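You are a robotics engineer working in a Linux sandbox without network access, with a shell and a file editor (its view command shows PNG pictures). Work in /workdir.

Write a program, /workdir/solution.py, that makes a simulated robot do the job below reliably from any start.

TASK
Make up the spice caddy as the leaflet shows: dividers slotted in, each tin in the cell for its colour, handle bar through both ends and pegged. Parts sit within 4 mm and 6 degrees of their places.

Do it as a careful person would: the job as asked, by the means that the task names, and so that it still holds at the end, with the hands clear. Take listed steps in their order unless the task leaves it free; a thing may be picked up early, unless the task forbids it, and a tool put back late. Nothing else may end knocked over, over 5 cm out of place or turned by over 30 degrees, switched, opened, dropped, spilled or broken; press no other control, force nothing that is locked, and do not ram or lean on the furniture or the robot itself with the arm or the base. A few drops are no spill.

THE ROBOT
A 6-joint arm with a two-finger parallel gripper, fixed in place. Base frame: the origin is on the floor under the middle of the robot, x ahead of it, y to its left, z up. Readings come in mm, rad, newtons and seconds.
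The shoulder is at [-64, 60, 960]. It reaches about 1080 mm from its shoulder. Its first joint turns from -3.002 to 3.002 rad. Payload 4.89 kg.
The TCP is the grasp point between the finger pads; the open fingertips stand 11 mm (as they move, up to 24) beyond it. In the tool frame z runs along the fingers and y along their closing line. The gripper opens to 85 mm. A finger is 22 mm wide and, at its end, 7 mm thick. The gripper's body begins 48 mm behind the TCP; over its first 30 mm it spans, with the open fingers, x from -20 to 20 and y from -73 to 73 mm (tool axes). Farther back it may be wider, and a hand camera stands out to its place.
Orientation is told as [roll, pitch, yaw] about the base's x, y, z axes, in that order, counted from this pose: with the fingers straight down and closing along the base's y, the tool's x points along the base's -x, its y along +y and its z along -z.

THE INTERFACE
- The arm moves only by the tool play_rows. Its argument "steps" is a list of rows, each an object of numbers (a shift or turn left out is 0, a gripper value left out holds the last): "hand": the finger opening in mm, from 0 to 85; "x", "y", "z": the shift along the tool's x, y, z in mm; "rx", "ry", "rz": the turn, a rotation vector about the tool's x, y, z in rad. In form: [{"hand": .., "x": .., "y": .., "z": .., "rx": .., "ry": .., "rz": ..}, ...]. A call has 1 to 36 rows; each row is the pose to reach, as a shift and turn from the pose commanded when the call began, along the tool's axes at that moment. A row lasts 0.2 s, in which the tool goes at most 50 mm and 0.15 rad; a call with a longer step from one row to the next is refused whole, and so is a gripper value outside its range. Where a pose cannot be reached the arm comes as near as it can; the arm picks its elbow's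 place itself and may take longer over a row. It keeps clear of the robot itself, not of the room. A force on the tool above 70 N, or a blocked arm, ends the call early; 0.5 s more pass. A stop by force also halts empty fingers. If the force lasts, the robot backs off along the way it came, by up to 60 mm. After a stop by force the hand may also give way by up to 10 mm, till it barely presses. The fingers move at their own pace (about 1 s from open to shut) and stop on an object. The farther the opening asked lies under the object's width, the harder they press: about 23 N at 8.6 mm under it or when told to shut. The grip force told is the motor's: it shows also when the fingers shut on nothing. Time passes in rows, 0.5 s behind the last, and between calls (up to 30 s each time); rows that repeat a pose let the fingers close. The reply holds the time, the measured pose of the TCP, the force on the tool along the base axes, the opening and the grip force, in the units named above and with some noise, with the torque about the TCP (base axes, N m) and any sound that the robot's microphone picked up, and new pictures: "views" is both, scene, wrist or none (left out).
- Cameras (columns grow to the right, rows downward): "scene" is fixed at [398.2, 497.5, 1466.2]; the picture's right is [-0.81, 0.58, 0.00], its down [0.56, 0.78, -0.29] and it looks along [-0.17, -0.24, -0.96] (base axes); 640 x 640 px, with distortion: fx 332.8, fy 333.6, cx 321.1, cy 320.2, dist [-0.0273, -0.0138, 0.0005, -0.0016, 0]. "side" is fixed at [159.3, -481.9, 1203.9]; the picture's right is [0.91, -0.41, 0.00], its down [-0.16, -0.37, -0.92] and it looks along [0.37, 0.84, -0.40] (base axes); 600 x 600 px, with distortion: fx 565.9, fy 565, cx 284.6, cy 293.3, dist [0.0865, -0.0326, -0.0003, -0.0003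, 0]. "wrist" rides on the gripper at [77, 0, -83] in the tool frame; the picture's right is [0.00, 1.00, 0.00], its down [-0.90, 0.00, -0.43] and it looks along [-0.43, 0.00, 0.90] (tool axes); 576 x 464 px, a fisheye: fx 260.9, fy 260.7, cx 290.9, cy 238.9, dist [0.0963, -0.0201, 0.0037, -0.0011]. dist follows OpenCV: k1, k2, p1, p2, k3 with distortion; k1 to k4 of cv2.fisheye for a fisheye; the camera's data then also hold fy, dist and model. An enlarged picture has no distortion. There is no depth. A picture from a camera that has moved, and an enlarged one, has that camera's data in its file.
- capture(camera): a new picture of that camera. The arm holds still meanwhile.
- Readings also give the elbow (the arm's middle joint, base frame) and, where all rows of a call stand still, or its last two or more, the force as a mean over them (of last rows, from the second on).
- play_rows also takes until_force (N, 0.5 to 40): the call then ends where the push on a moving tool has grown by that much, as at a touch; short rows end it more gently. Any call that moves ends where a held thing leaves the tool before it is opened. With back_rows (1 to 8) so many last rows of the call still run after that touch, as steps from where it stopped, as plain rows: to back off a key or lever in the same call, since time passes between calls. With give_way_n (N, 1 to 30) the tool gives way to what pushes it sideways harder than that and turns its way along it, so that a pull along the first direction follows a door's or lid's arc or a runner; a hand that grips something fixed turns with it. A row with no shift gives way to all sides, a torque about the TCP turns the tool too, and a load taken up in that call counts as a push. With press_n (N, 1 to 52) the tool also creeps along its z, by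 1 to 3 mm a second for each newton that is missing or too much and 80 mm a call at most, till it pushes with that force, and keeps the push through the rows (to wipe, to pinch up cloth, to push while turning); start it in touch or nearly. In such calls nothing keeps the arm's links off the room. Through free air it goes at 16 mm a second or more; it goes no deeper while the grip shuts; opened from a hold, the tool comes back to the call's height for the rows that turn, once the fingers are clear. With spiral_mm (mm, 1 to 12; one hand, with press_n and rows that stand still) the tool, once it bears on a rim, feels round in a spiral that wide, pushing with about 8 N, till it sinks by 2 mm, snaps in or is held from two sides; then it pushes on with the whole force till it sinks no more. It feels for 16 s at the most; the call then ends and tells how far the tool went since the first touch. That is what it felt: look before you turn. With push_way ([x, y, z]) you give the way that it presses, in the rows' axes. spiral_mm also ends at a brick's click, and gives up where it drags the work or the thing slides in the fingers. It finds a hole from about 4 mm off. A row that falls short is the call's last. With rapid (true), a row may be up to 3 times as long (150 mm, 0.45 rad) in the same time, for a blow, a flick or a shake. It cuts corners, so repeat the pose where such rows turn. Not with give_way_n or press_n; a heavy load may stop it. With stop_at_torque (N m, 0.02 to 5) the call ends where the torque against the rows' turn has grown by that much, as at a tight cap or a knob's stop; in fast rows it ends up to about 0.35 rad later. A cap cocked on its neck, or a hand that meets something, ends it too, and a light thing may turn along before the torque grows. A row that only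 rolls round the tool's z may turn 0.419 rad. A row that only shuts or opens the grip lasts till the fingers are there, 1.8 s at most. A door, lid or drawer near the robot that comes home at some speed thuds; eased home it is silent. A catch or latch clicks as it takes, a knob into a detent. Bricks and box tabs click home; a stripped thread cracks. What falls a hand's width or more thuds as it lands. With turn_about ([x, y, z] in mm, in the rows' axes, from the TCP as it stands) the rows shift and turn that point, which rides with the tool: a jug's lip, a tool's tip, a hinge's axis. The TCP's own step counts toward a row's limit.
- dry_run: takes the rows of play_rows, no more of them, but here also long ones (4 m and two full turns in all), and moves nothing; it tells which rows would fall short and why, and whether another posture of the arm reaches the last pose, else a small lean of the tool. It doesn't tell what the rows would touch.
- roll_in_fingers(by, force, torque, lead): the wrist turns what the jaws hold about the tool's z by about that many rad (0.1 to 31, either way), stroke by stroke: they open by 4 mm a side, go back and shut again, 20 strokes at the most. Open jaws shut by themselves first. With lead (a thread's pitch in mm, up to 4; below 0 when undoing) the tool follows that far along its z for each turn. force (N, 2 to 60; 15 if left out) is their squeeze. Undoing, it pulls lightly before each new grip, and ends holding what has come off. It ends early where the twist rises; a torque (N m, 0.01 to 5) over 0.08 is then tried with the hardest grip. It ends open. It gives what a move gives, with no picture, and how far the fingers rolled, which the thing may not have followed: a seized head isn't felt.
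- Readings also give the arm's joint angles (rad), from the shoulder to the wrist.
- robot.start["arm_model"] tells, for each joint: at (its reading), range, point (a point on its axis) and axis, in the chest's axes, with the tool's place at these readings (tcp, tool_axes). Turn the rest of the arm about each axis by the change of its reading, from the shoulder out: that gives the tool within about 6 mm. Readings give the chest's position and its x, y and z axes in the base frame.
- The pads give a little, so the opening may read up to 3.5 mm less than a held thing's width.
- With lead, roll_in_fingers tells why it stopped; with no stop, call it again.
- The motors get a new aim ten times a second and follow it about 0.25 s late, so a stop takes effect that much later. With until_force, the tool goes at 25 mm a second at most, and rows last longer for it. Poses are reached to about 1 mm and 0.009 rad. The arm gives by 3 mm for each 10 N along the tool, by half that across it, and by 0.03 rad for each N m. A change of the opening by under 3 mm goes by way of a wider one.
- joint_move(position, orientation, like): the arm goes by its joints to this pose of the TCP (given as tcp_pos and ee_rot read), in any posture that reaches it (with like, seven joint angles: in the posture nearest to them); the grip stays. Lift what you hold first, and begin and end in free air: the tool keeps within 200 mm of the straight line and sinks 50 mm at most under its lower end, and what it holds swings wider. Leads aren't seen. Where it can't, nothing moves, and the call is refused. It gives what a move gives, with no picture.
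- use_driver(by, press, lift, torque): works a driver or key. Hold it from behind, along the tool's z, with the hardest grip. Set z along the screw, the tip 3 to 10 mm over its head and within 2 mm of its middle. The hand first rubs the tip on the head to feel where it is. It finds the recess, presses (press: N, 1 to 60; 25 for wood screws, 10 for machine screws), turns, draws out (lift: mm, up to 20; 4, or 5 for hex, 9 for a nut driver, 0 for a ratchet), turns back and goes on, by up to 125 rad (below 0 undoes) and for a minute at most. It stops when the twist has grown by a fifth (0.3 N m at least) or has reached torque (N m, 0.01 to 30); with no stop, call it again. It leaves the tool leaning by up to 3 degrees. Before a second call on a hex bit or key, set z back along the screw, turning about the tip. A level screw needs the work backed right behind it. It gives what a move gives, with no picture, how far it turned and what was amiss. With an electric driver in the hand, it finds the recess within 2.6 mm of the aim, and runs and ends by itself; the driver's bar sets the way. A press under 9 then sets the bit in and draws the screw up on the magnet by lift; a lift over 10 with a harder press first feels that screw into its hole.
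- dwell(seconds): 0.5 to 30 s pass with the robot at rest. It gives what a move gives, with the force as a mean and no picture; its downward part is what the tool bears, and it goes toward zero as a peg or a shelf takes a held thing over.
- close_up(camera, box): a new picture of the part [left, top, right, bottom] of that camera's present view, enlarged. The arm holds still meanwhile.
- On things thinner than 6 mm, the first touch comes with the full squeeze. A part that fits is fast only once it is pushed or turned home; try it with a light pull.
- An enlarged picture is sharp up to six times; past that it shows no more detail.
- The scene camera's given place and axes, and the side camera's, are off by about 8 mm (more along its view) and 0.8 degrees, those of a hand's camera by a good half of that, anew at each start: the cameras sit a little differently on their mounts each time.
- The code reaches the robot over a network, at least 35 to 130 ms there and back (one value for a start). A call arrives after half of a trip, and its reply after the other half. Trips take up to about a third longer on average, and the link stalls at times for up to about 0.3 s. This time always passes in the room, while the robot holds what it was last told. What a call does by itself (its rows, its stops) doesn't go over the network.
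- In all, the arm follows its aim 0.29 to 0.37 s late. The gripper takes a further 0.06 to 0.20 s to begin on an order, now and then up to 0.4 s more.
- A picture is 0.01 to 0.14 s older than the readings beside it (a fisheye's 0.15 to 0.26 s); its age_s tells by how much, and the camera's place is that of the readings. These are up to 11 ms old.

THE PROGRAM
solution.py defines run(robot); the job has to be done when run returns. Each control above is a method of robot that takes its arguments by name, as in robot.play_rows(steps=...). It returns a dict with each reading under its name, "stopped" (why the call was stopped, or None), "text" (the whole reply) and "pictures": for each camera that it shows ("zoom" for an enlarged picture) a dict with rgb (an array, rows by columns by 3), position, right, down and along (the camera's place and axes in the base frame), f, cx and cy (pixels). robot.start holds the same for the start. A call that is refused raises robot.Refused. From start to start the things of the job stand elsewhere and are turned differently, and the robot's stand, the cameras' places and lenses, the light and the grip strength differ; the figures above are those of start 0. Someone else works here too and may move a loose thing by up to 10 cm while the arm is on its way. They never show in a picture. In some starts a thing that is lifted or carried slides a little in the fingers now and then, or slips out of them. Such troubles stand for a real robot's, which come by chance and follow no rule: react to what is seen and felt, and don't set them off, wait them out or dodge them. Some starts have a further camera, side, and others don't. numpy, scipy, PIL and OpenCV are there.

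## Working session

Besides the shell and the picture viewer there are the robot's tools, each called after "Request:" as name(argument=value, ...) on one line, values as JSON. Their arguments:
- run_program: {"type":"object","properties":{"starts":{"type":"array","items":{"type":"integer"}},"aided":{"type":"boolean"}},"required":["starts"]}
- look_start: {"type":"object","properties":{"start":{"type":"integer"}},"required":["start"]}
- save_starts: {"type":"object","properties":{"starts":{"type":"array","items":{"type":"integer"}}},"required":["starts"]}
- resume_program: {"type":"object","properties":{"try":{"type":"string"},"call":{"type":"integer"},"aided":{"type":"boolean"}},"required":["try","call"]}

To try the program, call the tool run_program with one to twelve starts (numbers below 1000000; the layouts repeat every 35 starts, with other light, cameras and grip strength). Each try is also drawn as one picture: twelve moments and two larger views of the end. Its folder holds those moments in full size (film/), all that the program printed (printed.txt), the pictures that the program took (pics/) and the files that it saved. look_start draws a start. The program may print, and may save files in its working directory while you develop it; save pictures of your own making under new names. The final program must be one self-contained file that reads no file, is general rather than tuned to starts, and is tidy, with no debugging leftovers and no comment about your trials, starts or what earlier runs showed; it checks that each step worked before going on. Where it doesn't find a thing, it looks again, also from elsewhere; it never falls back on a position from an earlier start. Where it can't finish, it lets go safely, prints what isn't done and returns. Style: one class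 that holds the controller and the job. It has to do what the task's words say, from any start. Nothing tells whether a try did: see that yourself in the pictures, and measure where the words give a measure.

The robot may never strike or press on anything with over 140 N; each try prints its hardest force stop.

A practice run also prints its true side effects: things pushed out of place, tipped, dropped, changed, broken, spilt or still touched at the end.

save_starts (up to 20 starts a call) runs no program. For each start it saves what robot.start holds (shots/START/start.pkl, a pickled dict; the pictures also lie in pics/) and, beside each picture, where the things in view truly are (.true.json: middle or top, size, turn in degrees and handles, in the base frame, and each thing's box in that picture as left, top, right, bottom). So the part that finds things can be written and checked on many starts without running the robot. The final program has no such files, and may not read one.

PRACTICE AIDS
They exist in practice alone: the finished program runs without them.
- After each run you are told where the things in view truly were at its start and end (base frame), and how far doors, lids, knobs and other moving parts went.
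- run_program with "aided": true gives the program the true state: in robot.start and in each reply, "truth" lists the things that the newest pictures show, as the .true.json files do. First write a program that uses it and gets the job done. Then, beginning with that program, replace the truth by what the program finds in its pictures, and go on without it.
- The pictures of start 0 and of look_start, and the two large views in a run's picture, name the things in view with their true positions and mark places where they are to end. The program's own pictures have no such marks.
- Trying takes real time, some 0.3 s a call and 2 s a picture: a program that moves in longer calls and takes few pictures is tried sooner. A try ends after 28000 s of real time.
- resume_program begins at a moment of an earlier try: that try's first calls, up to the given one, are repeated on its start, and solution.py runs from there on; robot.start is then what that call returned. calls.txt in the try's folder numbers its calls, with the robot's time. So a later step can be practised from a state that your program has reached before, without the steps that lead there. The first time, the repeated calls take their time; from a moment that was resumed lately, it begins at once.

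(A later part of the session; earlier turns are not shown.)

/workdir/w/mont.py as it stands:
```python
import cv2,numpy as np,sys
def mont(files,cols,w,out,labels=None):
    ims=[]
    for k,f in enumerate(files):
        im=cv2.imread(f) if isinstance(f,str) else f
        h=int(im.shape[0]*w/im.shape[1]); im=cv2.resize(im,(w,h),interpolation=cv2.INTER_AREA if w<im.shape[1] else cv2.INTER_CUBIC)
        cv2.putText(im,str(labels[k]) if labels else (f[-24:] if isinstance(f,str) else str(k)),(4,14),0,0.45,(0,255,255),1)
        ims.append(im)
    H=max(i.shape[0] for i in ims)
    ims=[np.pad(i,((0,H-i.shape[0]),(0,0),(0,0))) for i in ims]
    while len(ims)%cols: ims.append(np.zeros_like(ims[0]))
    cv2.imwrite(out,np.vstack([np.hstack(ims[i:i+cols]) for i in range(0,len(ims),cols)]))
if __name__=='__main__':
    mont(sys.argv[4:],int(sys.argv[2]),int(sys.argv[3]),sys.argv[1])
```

View /workdir/w/m1.jpg

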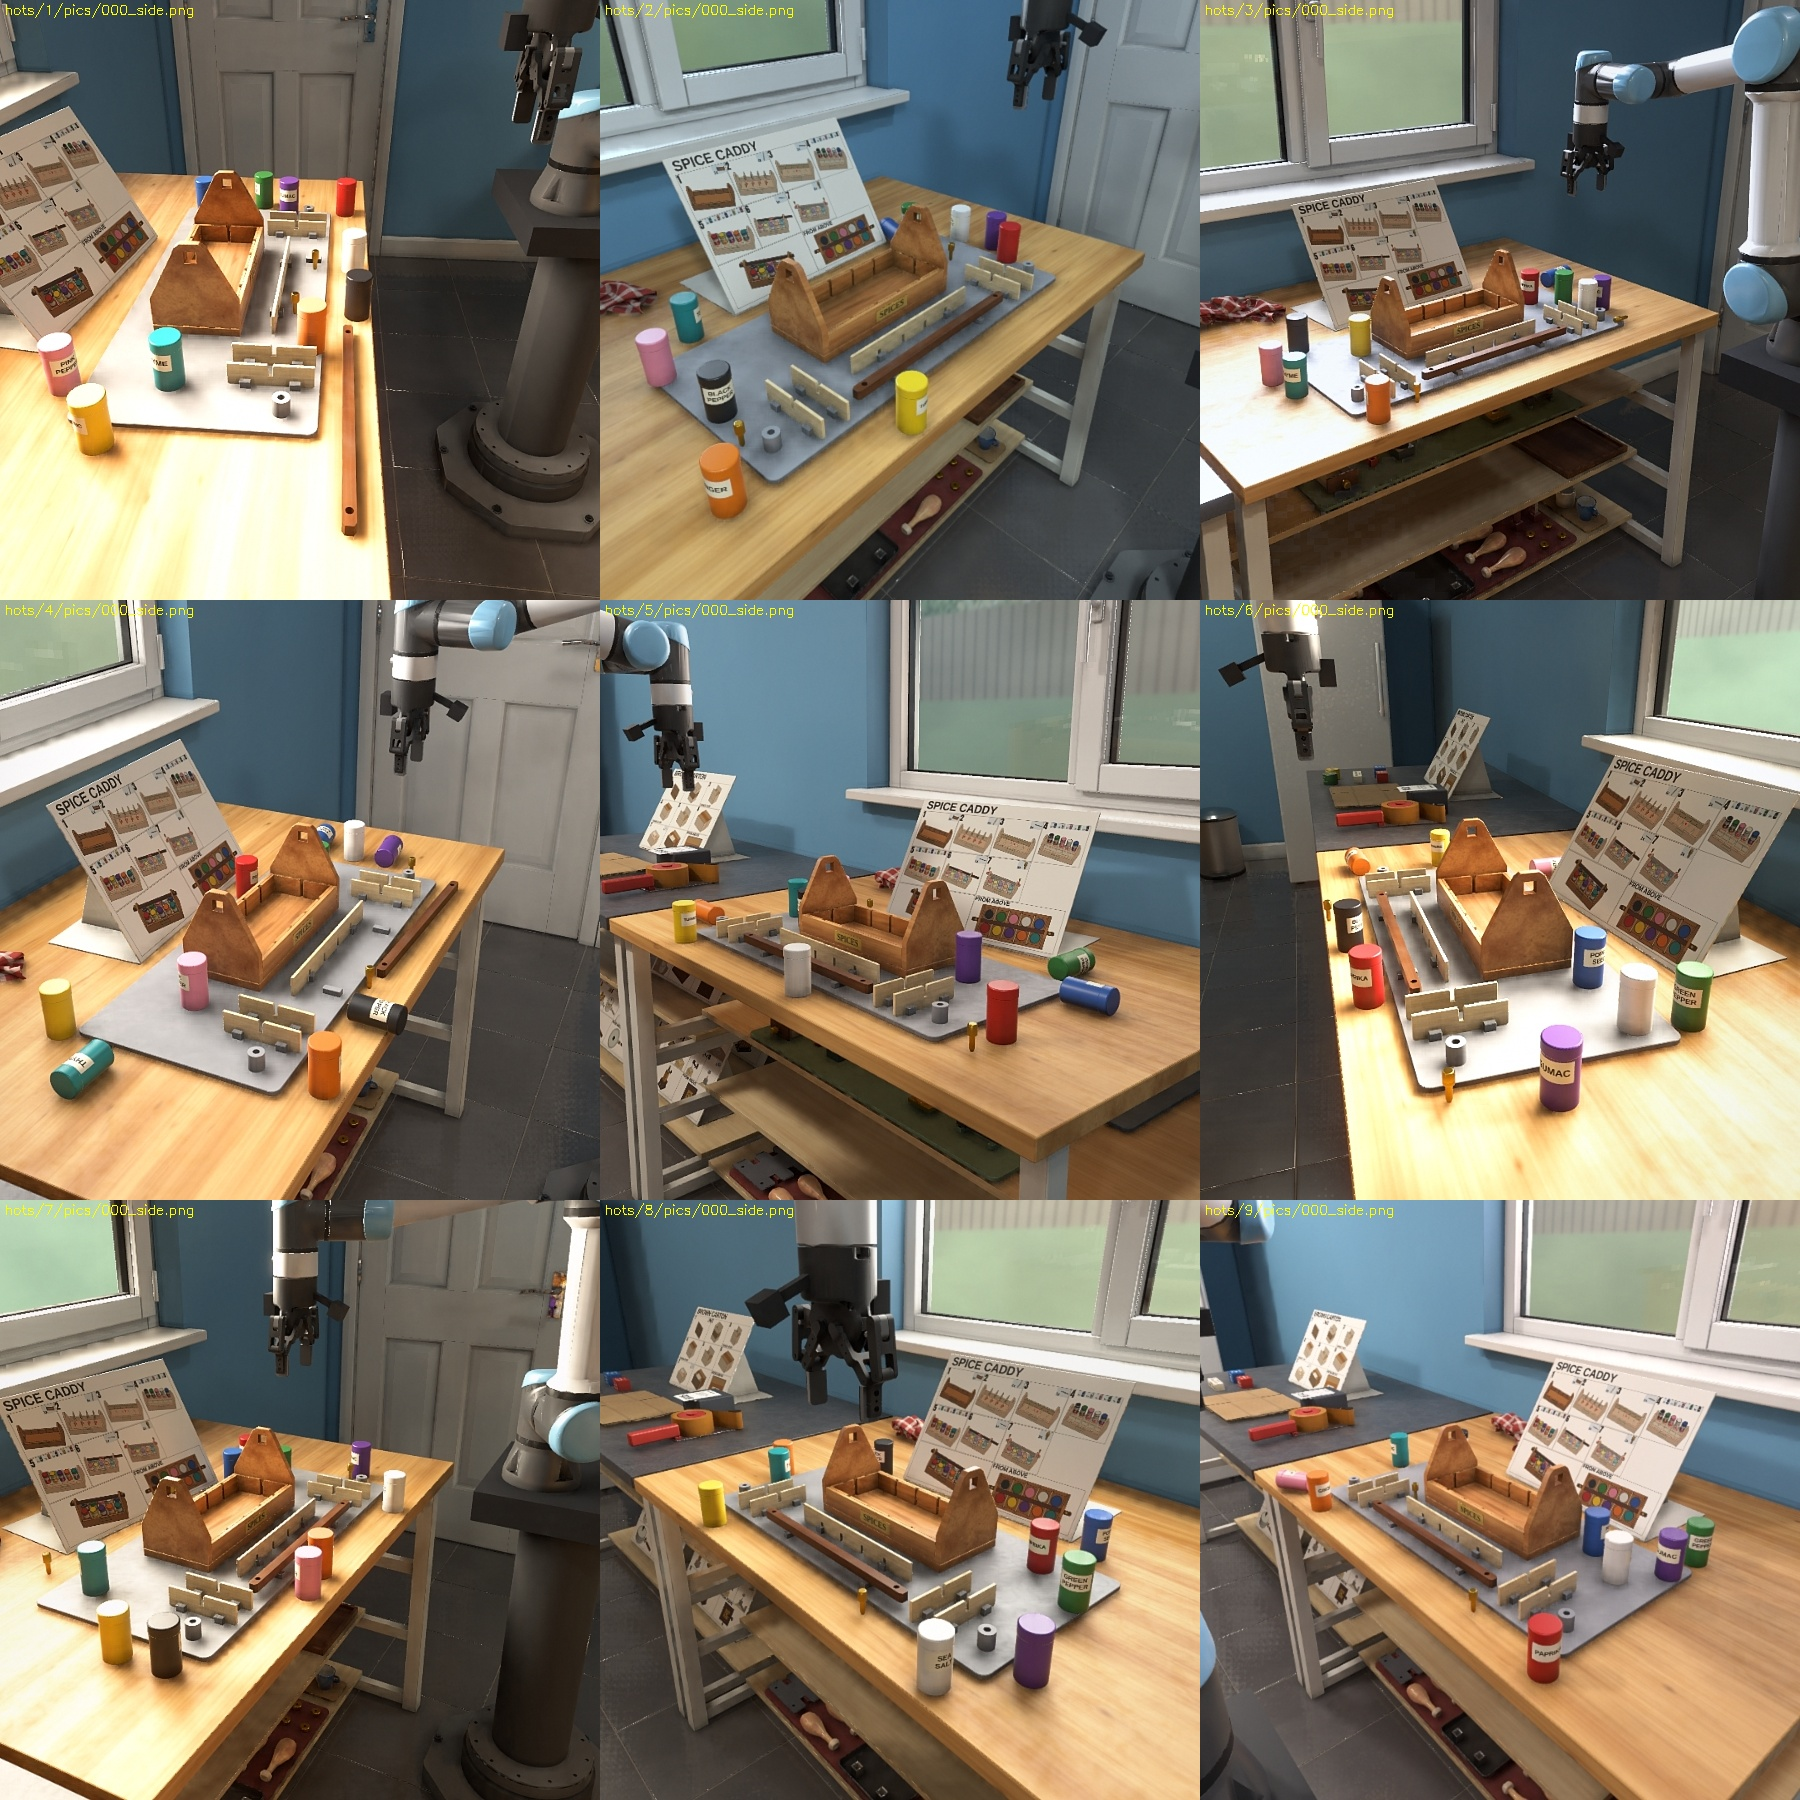

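View /workdir/w/m2.jpg

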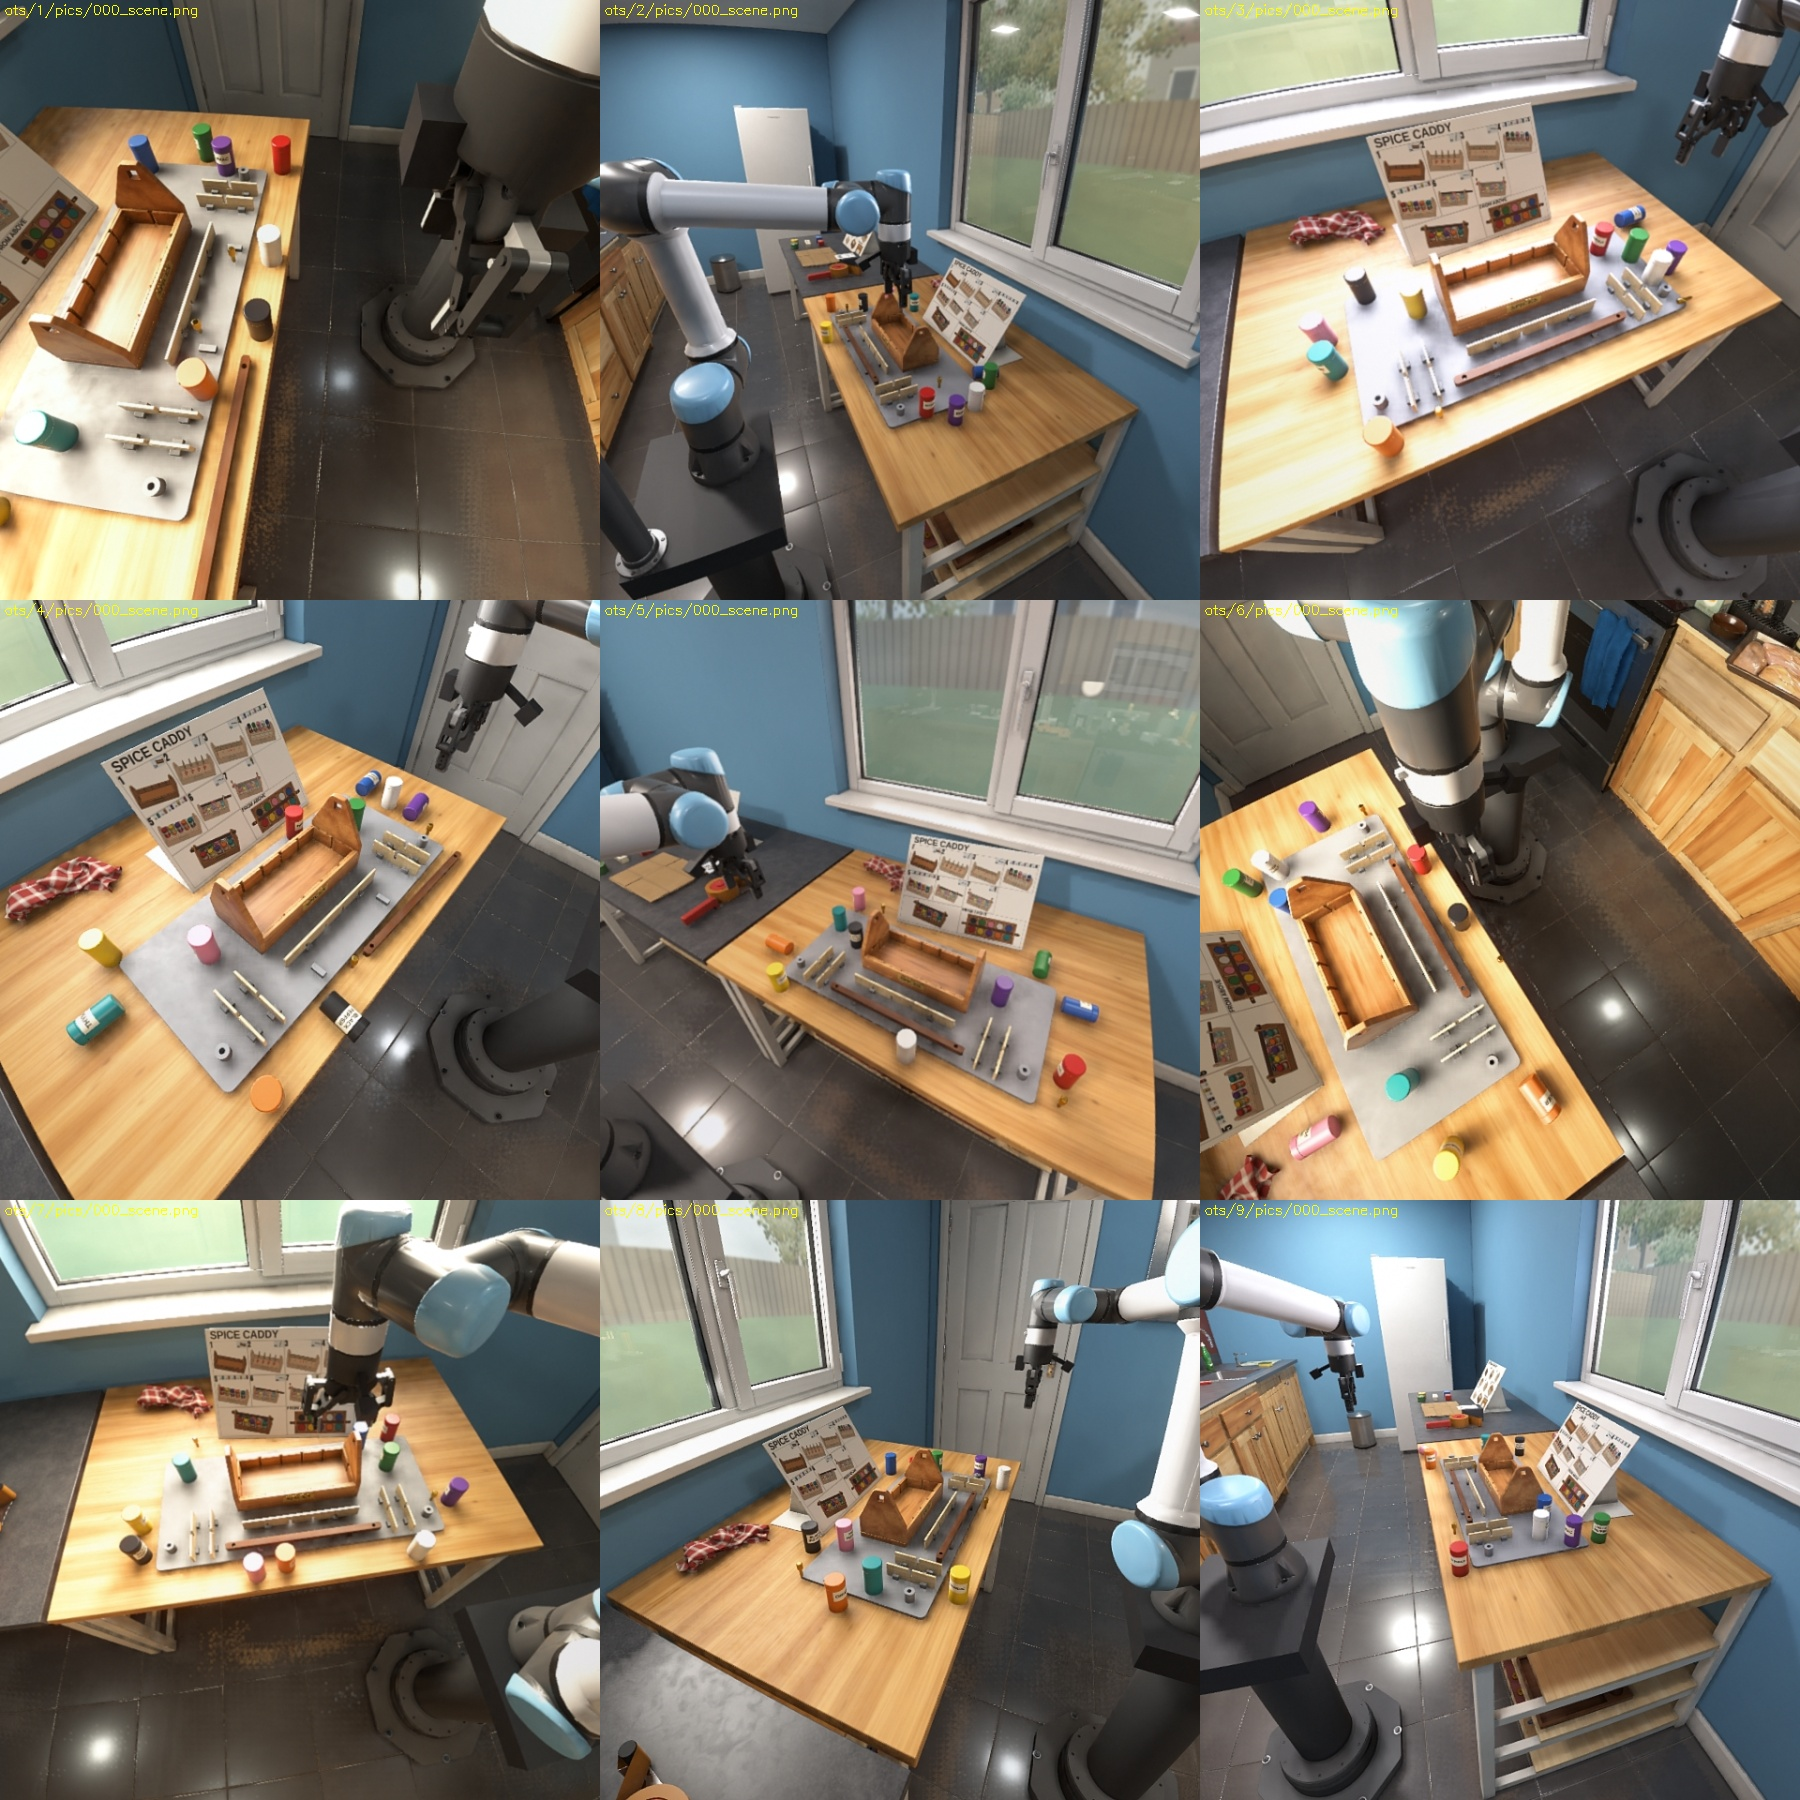

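View /workdir/w/m3.jpg

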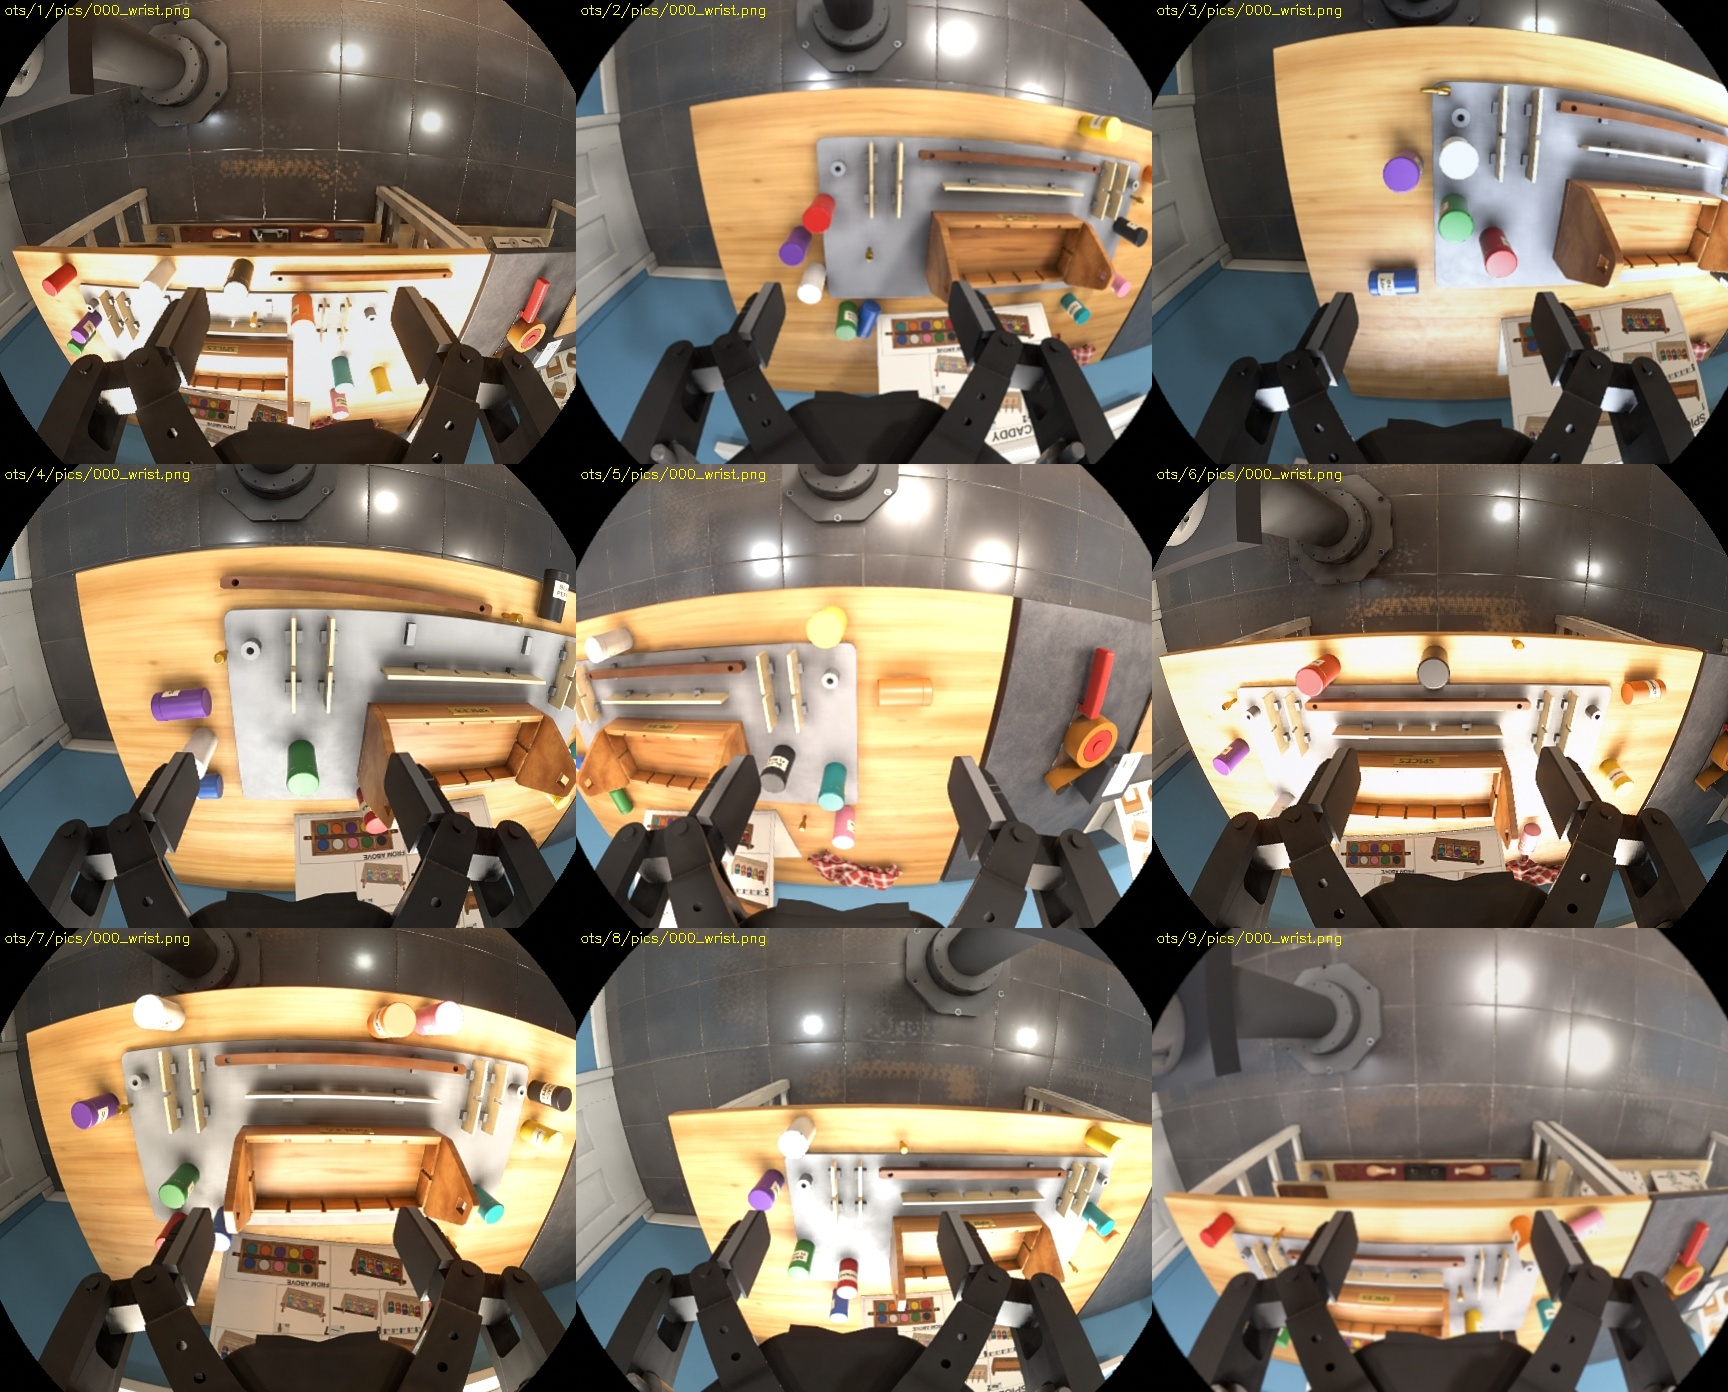

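```bash
cd /workdir; cat > w/lay.py <<'E'
import pickle,json,glob,numpy as np
np.set_printoptions(precision=2,suppress=True,linewidth=200)
import cv2
R0=np.diag([-1,1,-1.])
img=np.full((800,1300,3),255,np.uint8)
col=dict(black=(0,0,0),green=(0,160,0),pink=(200,150,255),white=(200,200,200),blue=(255,0,0),red=(0,0,255),yellow=(0,220,220),purple=(160,0,130),orange=(0,130,255),teal=(160,160,0))
for i in range(40):
    s=pickle.load(open(f'shots/{i}/start.pkl','rb'))
    w=s['pictures']['wrist']
    if i<20: print(i,R0.T@(w['position']-s['tcp_pos']),R0.T@w['along'],w['rgb'].shape,w['f'],w['model'],'|',s['pictures']['scene']['rgb'].shape,s['pictures']['scene']['f'],s['pictures']['side']['f'])
    if i>=35: continue
    T={}
    for f in glob.glob(f'shots/{i}/pics/*.true.json'):
        for t in json.load(open(f))['things']: T[(t['name'],tuple(t['centre']))]=t
    L=[t for t in T.values() if t['name']=='long divider'][0]
    a=np.radians(L['yaw']+90); R=np.array([[np.cos(a),-np.sin(a)],[np.sin(a),np.cos(a)]])
    px=lambda p:(int(650-p[1]),int(550-p[0]))
    for t in T.values():
        p=R.T@(np.array(t['centre'][:2])-L['centre'][:2])
        y=np.radians(t['yaw'])-a; d=np.array([np.cos(y),np.sin(y)])
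        if 'tin' in t['name']:
            cv2.circle(img,px(p),6,col[t['name'].split()[0]],-1 if t['tilt']<10 else 2)
            if t['tilt']>10: cv2.putText(img,f"{i}:{t['centre'][2]:.0f}",px(p+[0,-8]),0,.35,(0,0,0))
        else:
            cv2.line(img,px(p+d*t['size'][0]/2),px(p-d*t['size'][0]/2),(0,60,120),1)
cv2.imwrite('w/lay.png',img)
E
python3 w/lay.py; cat shots/4/pics/000_side.true.json | python3 -m json.tool | grep name | sort | uniq -c; cat shots/*/pics/*.true.json | grep -o '"name": "[^"]*"' | sort | uniq -c
```

```text
0 [ 76.9  -0.6 -81.6] [-0.43  0.    0.9 ] (464, 576, 3) 260.9 fisheye | (640, 640, 3) 332.8 565.9
1 [ 76.    0.3 -81.2] [-0.43  0.    0.9 ] (464, 576, 3) 260.9 fisheye | (640, 640, 3) 364.4 587.5
2 [ 77.6   0.5 -81.5] [-0.43  0.    0.9 ] (464, 576, 3) 260.9 fisheye | (640, 640, 3) 353.7 562.7
3 [ 77.7  -0.4 -81.8] [-0.43  0.    0.9 ] (464, 576, 3) 260.9 fisheye | (640, 640, 3) 334.7 826.0
4 [ 77.3  -0.7 -81.7] [-0.43  0.    0.9 ] (464, 576, 3) 260.9 fisheye | (640, 640, 3) 333.3 826.0
5 [ 77.2   0.1 -82. ] [-0.43 -0.    0.9 ] (464, 576, 3) 260.9 fisheye | (640, 640, 3) 332.2 754.9
6 [ 77.2  -1.  -81.9] [-0.43  0.    0.9 ] (464, 576, 3) 260.9 fisheye | (640, 640, 3) 332.3 598.2
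7 [ 76.2   0.2 -82. ] [-0.43 -0.    0.9 ] (464, 576, 3) 260.9 fisheye | (640, 640, 3) 338.0 721.9
8 [ 76.5  -0.9 -82. ] [-0.43 -0.    0.9 ] (464, 576, 3) 260.9 fisheye | (640, 640, 3) 357.1 580.8
9 [ 76.5  -0.8 -81.9] [-0.43 -0.    0.9 ] (464, 576, 3) 260.9 fisheye | (640, 640, 3) 348.2 543.1
10 [ 76.9   0.7 -81.7] [-0.43  0.    0.9 ] (464, 576, 3) 260.9 fisheye | (640, 640, 3) 342.6 573.8
11 [ 77.3   0.6 -81.3] [-0.43 -0.    0.9 ] (464, 576, 3) 260.9 fisheye | (640, 640, 3) 332.8 784.5
12 [ 76.7   1.1 -81.3] [-0.43  0.    0.9 ] (464, 576, 3) 260.9 fisheye | (640, 640, 3) 365.5 477.9
13 [ 77.3  -0.9 -81.8] [-0.43  0.    0.9 ] (464, 576, 3) 260.9 fisheye | (640, 640, 3) 339.3 639.1
14 [ 77.3   0.9 -81.7] [-0.43  0.    0.9 ] (464, 576, 3) 260.9 fisheye | (640, 640, 3) 332.8 622.7
15 [ 76.6  -0.7 -81.9] [-0.43 -0.    0.9 ] (464, 576, 3) 260.9 fisheye | (640, 640, 3) 335.0 571.7
16 [ 77.    0.7 -81.9] [-0.43  0.    0.9 ] (464, 576, 3) 260.9 fisheye | (640, 640, 3) 332.8 522.8
17 [ 76.3   0.1 -82. ] [-0.43  0.    0.9 ] (464, 576, 3) 260.9 fisheye | (640, 640, 3) 350.5 805.2
18 [ 77.   -1.1 -81.8] [-0.43  0.    0.9 ] (464, 576, 3) 260.9 fisheye | (640, 640, 3) 332.8 537.4
19 [ 76.1  -0.4 -81.6] [-0.43  0.    0.9 ] (464, 576, 3) 260.9 fisheye | (640, 640, 3) 363.7 826.0
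      1             "name": "black spice tin",
      1             "name": "blue spice tin",
      1             "name": "green spice tin",
      1             "name": "handle bar",
      1             "name": "long divider",
      1             "name": "orange spice tin",
      1             "name": "pink spice tin",
      1             "name": "purple spice tin",
      1             "name": "red spice tin",
      4             "name": "short divider",
      1             "name": "teal spice tin",
      1             "name": "white spice tin",
      1             "name": "yellow spice tin",
    120 "name": "black spice tin"
    120 "name": "blue spice tin"
    120 "name": "green spice tin"
    120 "name": "handle bar"
    120 "name": "long divider"
    120 "name": "orange spice tin"
    120 "name": "pink spice tin"
    120 "name": "purple spice tin"
    120 "name": "red spice tin"
    480 "name": "short divider"
    120 "name": "teal spice tin"
    120 "name": "white spice tin"
    120 "name": "yellow spice tin"
```

View /workdir/w/lay.png

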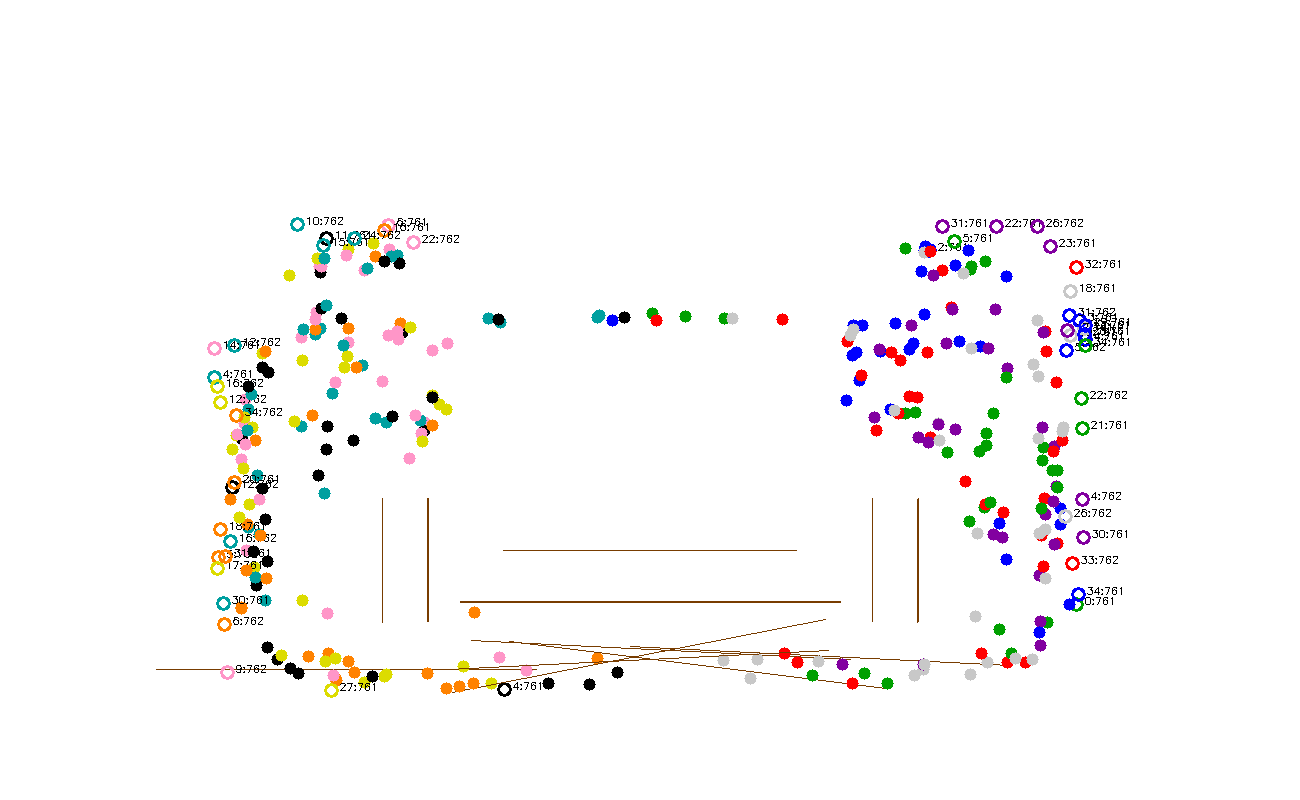

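```bash
cd /workdir; cat > w/base0.py <<'E'
import numpy as np, pickle, cv2, time
from scipy.spatial.transform import Rotation as Rot
R0=np.diag([-1.,1,-1])
def Rz(a): return Rot.from_euler('z',a).as_matrix()
def Ry(a): return Rot.from_euler('y',a).as_matrix()
def Rx(a): return Rot.from_euler('x',a).as_matrix()
class B:
    def __init__(s,robot):
        s.r=robot; s.log=[]; s.take(robot.start); s.hand=85
    def take(s,o):
        s.o=o; s.p=np.array(o['tcp_pos'],float); s.R=Rot.from_euler('xyz',o['ee_rot']).as_matrix()@R0; return o
    def move(s,p,R=None,hand=None,step=45,hold=1,**kw):
        R=s.R if R is None else R
        d=s.R.T@(np.array(p)-s.p); w=Rot.from_matrix(s.R.T@R).as_rotvec()
        n=int(max(1,np.ceil(np.linalg.norm(d)/step),np.ceil(np.linalg.norm(w)/.14)))
        rows=[]
        for k in list(range(1,n+1))+[n]*hold:
            row=dict(zip(['x','y','z','rx','ry','rz'],map(float,np.r_[d,w]*k/n)))
            if hand is not None: row['hand']=hand
            rows.append(row)
        o=s.take(s.r.play_rows(steps=rows,**kw))
        print('move',np.round(p,1),'err',np.round(s.p-p,2),np.round(Rot.from_matrix(s.R@R.T).as_rotvec(),4),o['stopped'],o['time'],o['force'],o['gripper_width'],o['joint angles'])
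        return o
    def grip(s,w):
        o=s.take(s.r.play_rows(steps=[{'hand':w}])); print('grip',w,o['gripper_width'],o['grip_force'],o['time'],o['force']); return o
    def cap(s,name,cam='wrist'):
        o=s.r.capture(camera=cam); s.log.append((name,s.p,s.R,o)); return o['pictures'][cam]
    def zoom(s,name,box,cam='wrist'):
        o=s.r.close_up(camera=cam,box=[int(b) for b in box]); s.log.append((name,s.p,s.R,o)); return o['pictures']['zoom']
    def save(s): pickle.dump(s.log,open('log.pkl','wb'))
def proj(c,P):
    q=(np.array(P,float)-c['position'])@np.array([c['right'],c['down'],c['along']]).T
    r=np.hypot(q[...,0],q[...,1]); th=np.arctan2(r,q[...,2]); k=c['dist']
    td=th*(1+k[0]*th**2+k[1]*th**4+k[2]*th**6+k[3]*th**8)
    return np.stack([c['cx']+c['f']*td*q[...,0]/r,c['cy']+c['fy']*td*q[...,1]/r],-1)
E
cat w/base0.py > solution.py; cat >> solution.py <<'E'
def run(robot):
    b=B(robot)
    print(robot.start.keys()); print(robot.start['truth'])
    T=robot.start['truth']
    T=T['things'] if isinstance(T,dict) else T
    L=[t for t in T if t['name']=='long divider'][0]
    M=Rz(np.radians(L['yaw']+90)); O=np.array([*L['centre'][:2],750.])
    W=lambda x,y,z:O+M@np.array([x,y,z],float)
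    b.move(W(150,0,300),M@Ry(-0.3)@R0)
    c=b.cap('leaf'); print(b.log[-1][3]['text'], b.log[-1][3].keys())
    b.move(W(120,0,300),M@Ry(-0.6)@R0)
    c=b.cap('leaf2')
    z=b.zoom('z',[140,20,440,320]); print(b.log[-1][3]['text'],{k:v for k,v in z.items() if k!='rgb'},z['rgb'].shape)
    for bx in ([130,30,300,170],[280,30,450,170],[110,150,300,310],[280,150,470,310]):
        z=b.zoom('z',bx); print({k:v for k,v in z.items() if k!='rgb'},z['rgb'].shape)
    b.move(W(150,0,220),M@Ry(0.2)@R0)
    b.cap('top')
    b.zoom('z',[140,40,440,280])
    b.move(W(0,0,130),M@R0)
    b.cap('long')
    b.zoom('z',[140,60,440,300])
    b.move(W(0,-222,130),M@R0)
    b.cap('short')
    b.move(W(0,-150,200),M@R0)
    b.move(W(0,-150,200),M@Rz(-np.pi/2)@R0)
    b.cap('short2')
    b.zoom('z',[200,140,380,300])
    b.move(W(110,-30,200),M@Rz(-np.pi/2)@R0)
    b.move(W(110,-30,170),M@Rz(-np.pi/2)@Ry(-0.5)@R0)
    b.cap('end')
    b.zoom('z',[190,100,390,300])
    b.grip(0)
    b.cap('shut'); b.cap('s','side'); b.cap('s','scene')
    b.save()
E
```

```text
(no output)
```

Request:
run_program(starts=[2], aided=true)

```text
start 2: the program ran to its end; ended at 23 s after 29 calls; force stops 0; side effects: none; picture: runs/003_start2/film.png
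truly, at the start (base frame, mm): short divider middle [530.0, 552.0, 768.0], turned 0.0 degrees; short divider middle [530.0, 598.0, 768.0], turned 0.0 degrees; short divider middle [530.0, 108.0, 768.0], turned 0.0 degrees; short divider middle [530.0, 62.0, 768.0], turned 0.0 degrees; long divider middle [540.0, 330.0, 768.0], turned -90.0 degrees; black spice tin middle [615.0, 662.0, 790.0], turned -107.0 degrees; green spice tin middle [824.0, 9.0, 780.0], turned -150.0 degrees; pink spice tin middle [753.0, 679.0, 790.0], turned 88.0 degrees; white spice tin middle [726.0, -53.0, 780.0], turned 140.0 degrees; blue spice tin middle [840.0, 51.0, 761.0], turned 71.0 degrees; red spice tin middle [578.0, -23.0, 790.0], turned 11.0 degrees; yellow spice tin middle [407.0, 489.0, 780.0], turned -55.0 degrees; purple spice tin middle [644.0, -74.0, 780.0], turned 17.0 degrees; orange spice tin middle [482.0, 739.0, 780.0], turned -165.0 degrees; teal spice tin middle [835.0, 583.0, 780.0], turned -16.0 degrees; handle bar middle [488.0, 330.0, 768.0], turned -90.0 degrees
truly, at the end (base frame, mm): short divider middle [530.0, 552.0, 768.0], turned 0.0 degrees; short divider middle [530.0, 598.0, 768.0], turned 0.0 degrees; short divider middle [530.0, 108.0, 768.0], turned 0.0 degrees; short divider middle [530.0, 62.0, 768.0], turned 0.0 degrees; long divider middle [540.0, 330.0, 768.0], turned -90.0 degrees; black spice tin middle [615.0, 662.0, 790.0], turned -107.0 degrees; green spice tin middle [824.0, 9.0, 780.0], turned -150.0 degrees; pink spice tin middle [753.0, 679.0, 790.0], turned 88.0 degrees; white spice tin middle [726.0, -53.0, 780.0], turned 140.0 degrees; blue spice tin middle [840.0, 51.0, 761.0], turned 71.0 degrees; red spice tin middle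 [578.0, -23.0, 790.0], turned 11.0 degrees; yellow spice tin middle [407.0, 489.0, 780.0], turned -55.0 degrees; purple spice tin middle [644.0, -74.0, 780.0], turned 17.0 degrees; orange spice tin middle [482.0, 739.0, 780.0], turned -165.0 degrees; teal spice tin middle [835.0, 583.0, 780.0], turned -16.0 degrees; handle bar middle [488.0, 330.0, 768.0], turned -90.0 degrees
1050.] err [ 0.1  0.  -0.1] [-0.0041 -0.004   0.0002] None 4.3 [0.0, 0.9, 0.1] 85.5 [0.382, 0.278, 0.0, 1.751, 2.597, 1.785, 0.316]
1.40 times; it has an f, cx and cy of its own {'position': array([ 549.7,  330.4, 1073.3]), 'right': array([-0.0022,  1.    , -0.004 ]), 'down': array([0.4999, 0.0045, 0.8661]), 'along': array([ 0.8661, -0.    , -0.4999]), 'f': 365.3, 'cx': 290.0, 'cy': 434.8, 'age_s': 0.245} (576, 576, 3)
{'position': array([ 549.7,  330.3, 1073.3]), 'right': array([-0.0022,  1.    , -0.0041]), 'down': array([0.5   , 0.0045, 0.866 ]), 'along': array([ 8.66e-01, -1.00e-04, -5.00e-01]), 'f': 652.5, 'cx': 548.7, 'cy': 732.2, 'age_s': 0.228} (576, 576, 3)
{'position': array([ 549.7,  330.3, 1073.3]), 'right': array([-0.0022,  1.    , -0.0041]), 'down': array([0.5001, 0.0046, 0.866 ]), 'along': array([ 8.660e-01, -1.000e-04, -5.001e-01]), 'f': 655.3, 'cx': 32.5, 'cy': 733.0, 'age_s': 0.245} (576, 576, 3)
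{'position': array([ 549.7,  330.3, 1073.3]), 'right': array([-0.0022,  1.    , -0.0041]), 'down': array([0.5002, 0.0046, 0.8659]), 'along': array([ 8.659e-01, -2.000e-04, -5.002e-01]), 'f': 675.9, 'cx': 551.4, 'cy': 316.4, 'age_s': 0.241} (576, 576, 3)
{'position': array([ 549.7,  330.3, 1073.3]), 'right': array([-0.0022,  1.    , -0.0041]), 'down': array([0.5002, 0.0046, 0.8659]), 'along': array([ 8.659e-01, -2.000e-04, -5.002e-01]), 'f': 678.8, 'cx': 29.0, 'cy': 316.4, 'age_s': 0.251} (576, 576, 3)
move [690. 330. 970.] err [ 0.3 -0.9  0.2] [ 0.001  -0.003   0.0018] None 7.2 [-0.5, -0.5, 0.7] 85.5 [0.272, 0.651, 0.0, 1.101, 1.564, 1.517, 0.265]
move [540. 330. 880.] err [-1.   1.   0.8] [-0.002  0.009 -0.005] None 9.2 [0.2, 0.3, 0.2] 85.5 [0.372, 0.368, 0.0, 1.838, 2.197, 1.569, 0.377]
move [540. 108. 880.] err [ 0.5 -0.1  0.3] [ 0.007 -0.002  0.006] None 11.4 [0.0, 0.0, -1.0] 85.5 [-0.058, 0.18, 0.0, 2.103, 2.285, 1.564, -0.063]
move [540. 180. 950.] err [-0.3 -0.3 -1.5] [-0.007 -0.002 -0.005] None 13.1 [-0.3, -0.4, -0.6] 85.5 [0.098, 0.124, 0.0, 1.957, 2.08, 1.578, 0.101]
move [540. 180. 950.] err [0.7 0.4 0.7] [-0.      0.002   0.0018] None 16.5 [0.3, 0.2, 0.0] 85.5 [0.094, 0.124, 0.0, 1.95, 2.072, 1.571, 1.663]
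move [650. 300. 950.] err [1.  1.  0.4] [-0.      0.003   0.0018] None 18.5 [-0.9, -0.7, 0.4] 85.5 [0.267, 0.457, 0.0, 1.504, 1.957, 1.571, 1.836]
move [650. 300. 920.] err [-0.2 -0.1  0. ] [ 0.001  -0.0044  0.0002] None 20.3 [-0.8, 0.4, -0.6] 85.5 [0.428, 0.625, 0.0, 1.342, 1.749, 2.023, 2.049]
grip 0 0.0 33.0 22.7 [0.0, 0.0, -0.2]
```

```bash
cd /workdir; ls -R runs/003_start2 | head -80; cut -c1-1500 runs/003_start2/printed.txt | head -12; cat runs/003_start2/calls.txt | cut -c1-200 | head -40
```

```text
runs/003_start2:
calls.txt
film
film.png
log.pkl
pics
printed.txt
solution.py

runs/003_start2/film:
00_0s.png
01_5s.png
02_5s.png
03_11s.png
04_11s.png
05_17s.png
06_17s.png
07_23s.png
08_23s.png
09_23s.png
10_23s.png
11_23s.png

runs/003_start2/pics:
000_scene.json
000_scene.png
000_side.json
000_side.png
000_wrist.json
000_wrist.png
002_wrist.json
002_wrist.png
004_wrist.json
004_wrist.png
005_zoom.json
005_zoom.png
006_zoom.json
006_zoom.png
007_zoom.json
007_zoom.png
008_zoom.json
008_zoom.png
009_zoom.json
009_zoom.png
012_wrist.json
012_wrist.png
013_zoom.json
013_zoom.png
015_wrist.json
015_wrist.png
016_zoom.json
016_zoom.png
019_wrist.json
019_wrist.png
023_wrist.json
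023_wrist.png
024_zoom.json
024_zoom.png
027_wrist.json
027_wrist.png
028_zoom.json
028_zoom.png
031_wrist.json
031_wrist.png
032_side.json
032_side.png
033_scene.json
033_scene.png
dict_keys(['stopped', 'text', 'time', 'tcp_pos', 'ee_rot', 'force', 'moment', 'gripper_width', 'grip_force', 'joint angles', 'elbow', 'chest position', 'chest axes', 'truth', 'pictures', 'arm_model'])
[{'name': 'short divider', 'centre': [530.0, 552.0, 768.0], 'size': [123.0, 5.0, 36.0], 'yaw': 0.0, 'tilt': 0, 'foot_top_z': [750.0, 786.0]}, {'name': 'short divider', 'centre': [530.0, 598.0, 768.0], 'size': [123.0, 5.0, 36.0], 'yaw': 0.0, 'tilt': 0, 'foot_top_z': [750.0, 786.0]}, {'name': 'short divider', 'centre': [530.0, 108.0, 768.0], 'size': [123.0, 5.0, 36.0], 'yaw': 0.0, 'tilt': 0, 'foot_top_z': [750.0, 786.0]}, {'name': 'short divider', 'centre': [530.0, 62.0, 768.0], 'size': [123.0, 5.0, 36.0], 'yaw': 0.0, 'tilt': 0, 'foot_top_z': [750.0, 786.0]}, {'name': 'long divider', 'centre': [540.0, 330.0, 768.0], 'size': [293.0, 5.0, 36.0], 'yaw': -90.0, 'tilt': 0, 'foot_top_z': [750.0, 786.0]}, {'name': 'black spice tin', 'centre': [615.0, 662.0, 790.0], 'size': [44.0, 44.0, 80.0], 'yaw': -107.0, 'tilt': 0, 'foot_top_z': [750.0, 830.0]}, {'name': 'green spice tin', 'centre': [824.0, 9.0, 780.0], 'size': [44.0, 44.0, 80.0], 'yaw': -150.0, 'tilt': 0, 'foot_top_z': [740.0, 820.0]}, {'name': 'pink spice tin', 'centre': [753.0, 679.0, 790.0], 'size': [44.0, 44.0, 80.0], 'yaw': 88.0, 'tilt': 0, 'foot_top_z': [750.0, 830.0]}, {'name': 'white spice tin', 'centre': [726.0, -53.0, 780.0], 'size': [44.0, 44.0, 80.0], 'yaw': 140.0, 'tilt': 0, 'foot_top_z': [740.0, 820.0]}, {'name': 'blue spice tin', 'centre': [840.0, 51.0, 761.0], 'size': [44.0, 44.0, 80.0], 'yaw': 71.0, 'tilt': 89, 'foot_top_z': [730.0,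 793.0]}, {'name': 'red spice tin', 'centre': [578.0, -23.0, 790.0], 'size': [44.0,
move [ 690.  330. 1050.] err [-0.6  0.6  0.2] [0.0038 0.001  0.0012] None 2.6 [-0.4, 0.8, -0.8] 85.5 [0.326, 0.386, 0.0, 1.445, 2.115, 1.662, 0.312]
taken dict_keys(['stopped', 'text', 'taken', 'truth', 'pictures'])
move [ 660.  330. 1050.] err [ 0.1  0.  -0.1] [-0.0041 -0.004   0.0002] None 4.3 [0.0, 0.9, 0.1] 85.5 [0.382, 0.278, 0.0, 1.751, 2.597, 1.785, 0.316]
1.40 times; it has an f, cx and cy of its own {'position': array([ 549.7,  330.4, 1073.3]), 'right': array([-0.0022,  1.    , -0.004 ]), 'down': array([0.4999, 0.0045, 0.8661]), 'along': array([ 0.8661, -0.    , -0.4999]), 'f': 365.3, 'cx': 290.0, 'cy': 434.8, 'age_s': 0.245} (576, 576, 3)
{'position': array([ 549.7,  330.3, 1073.3]), 'right': array([-0.0022,  1.    , -0.0041]), 'down': array([0.5   , 0.0045, 0.866 ]), 'along': array([ 8.66e-01, -1.00e-04, -5.00e-01]), 'f': 652.5, 'cx': 548.7, 'cy': 732.2, 'age_s': 0.228} (576, 576, 3)
{'position': array([ 549.7,  330.3, 1073.3]), 'right': array([-0.0022,  1.    , -0.0041]), 'down': array([0.5001, 0.0046, 0.866 ]), 'along': array([ 8.660e-01, -1.000e-04, -5.001e-01]), 'f': 655.3, 'cx': 32.5, 'cy': 733.0, 'age_s': 0.245} (576, 576, 3)
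{'position': array([ 549.7,  330.3, 1073.3]), 'right': array([-0.0022,  1.    , -0.0041]), 'down': array([0.5002, 0.0046, 0.8659]), 'along': array([ 8.659e-01, -2.000e-04, -5.002e-01]), 'f': 675.9, 'cx': 551.4, 'cy': 316.4, 'age_s': 0.241} (576, 576, 3)
{'position': array([ 549.7,  330.3, 1073.3]), 'right': array([-0.0022,  1.    , -0.0041]), 'down': array([0.5002, 0.0046, 0.8659]), 'along': array([ 8.659e-01, -2.000e-04, -5.002e-01]), 'f': 678.8, 'cx': 29.0, 'cy': 316.4, 'age_s': 0.251} (576, 576, 3)
move [690. 330. 970.] err [ 0.3 -0.9  0.2] [ 0.001  -0.003   0.0018] None 7.2 [-0.5, -0.5, 0.7] 85.5 [0.272, 0.651, 0.0, 1.101, 1.564, 1.517, 0.265]
move [540. 330. 880.] err [-1.   1.   0.8] [-0.002  0.009 -0.005] None 9.2 [0.2, 0.3, 0.2] 85.5 [0.372, 0.368, 0.0, 1.838, 2.197, 1.569, 0.377]
1 2.6 s play_rows
2 2.7 s capture
3 4.3 s play_rows
4 4.4 s capture
5 4.5 s close_up
6 4.6 s close_up
7 4.8 s close_up
8 4.9 s close_up
9 5.0 s close_up
10 7.2 s play_rows
11 7.3 s capture
12 7.4 s close_up
13 9.2 s play_rows
14 9.3 s capture
15 9.4 s close_up
16 11.4 s play_rows
17 11.5 s capture
18 13.1 s play_rows
19 16.5 s play_rows
20 16.6 s capture
21 16.8 s close_up
22 18.5 s play_rows
23 20.3 s play_rows
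24 20.4 s capture
25 20.6 s close_up
26 22.7 s play_rows
27 22.9 s capture
28 23.0 s capture
29 23.1 s capture
```

```bash
cd /workdir; P=runs/003_start2/pics; python3 w/mont.py w/m1.jpg 3 576 $P/002_wrist.png $P/004_wrist.png $P/005_zoom.png $P/008_zoom.png $P/009_zoom.png $P/012_wrist.png $P/013_zoom.png $P/015_wrist.png $P/016_zoom.png;  python3 w/mont.py w/m2.jpg 3 576 $P/019_wrist.png $P/023_wrist.png $P/024_zoom.png $P/027_wrist.png $P/028_zoom.png $P/031_wrist.png $P/032_side.png $P/033_scene.png
```

```text
(no output)
```

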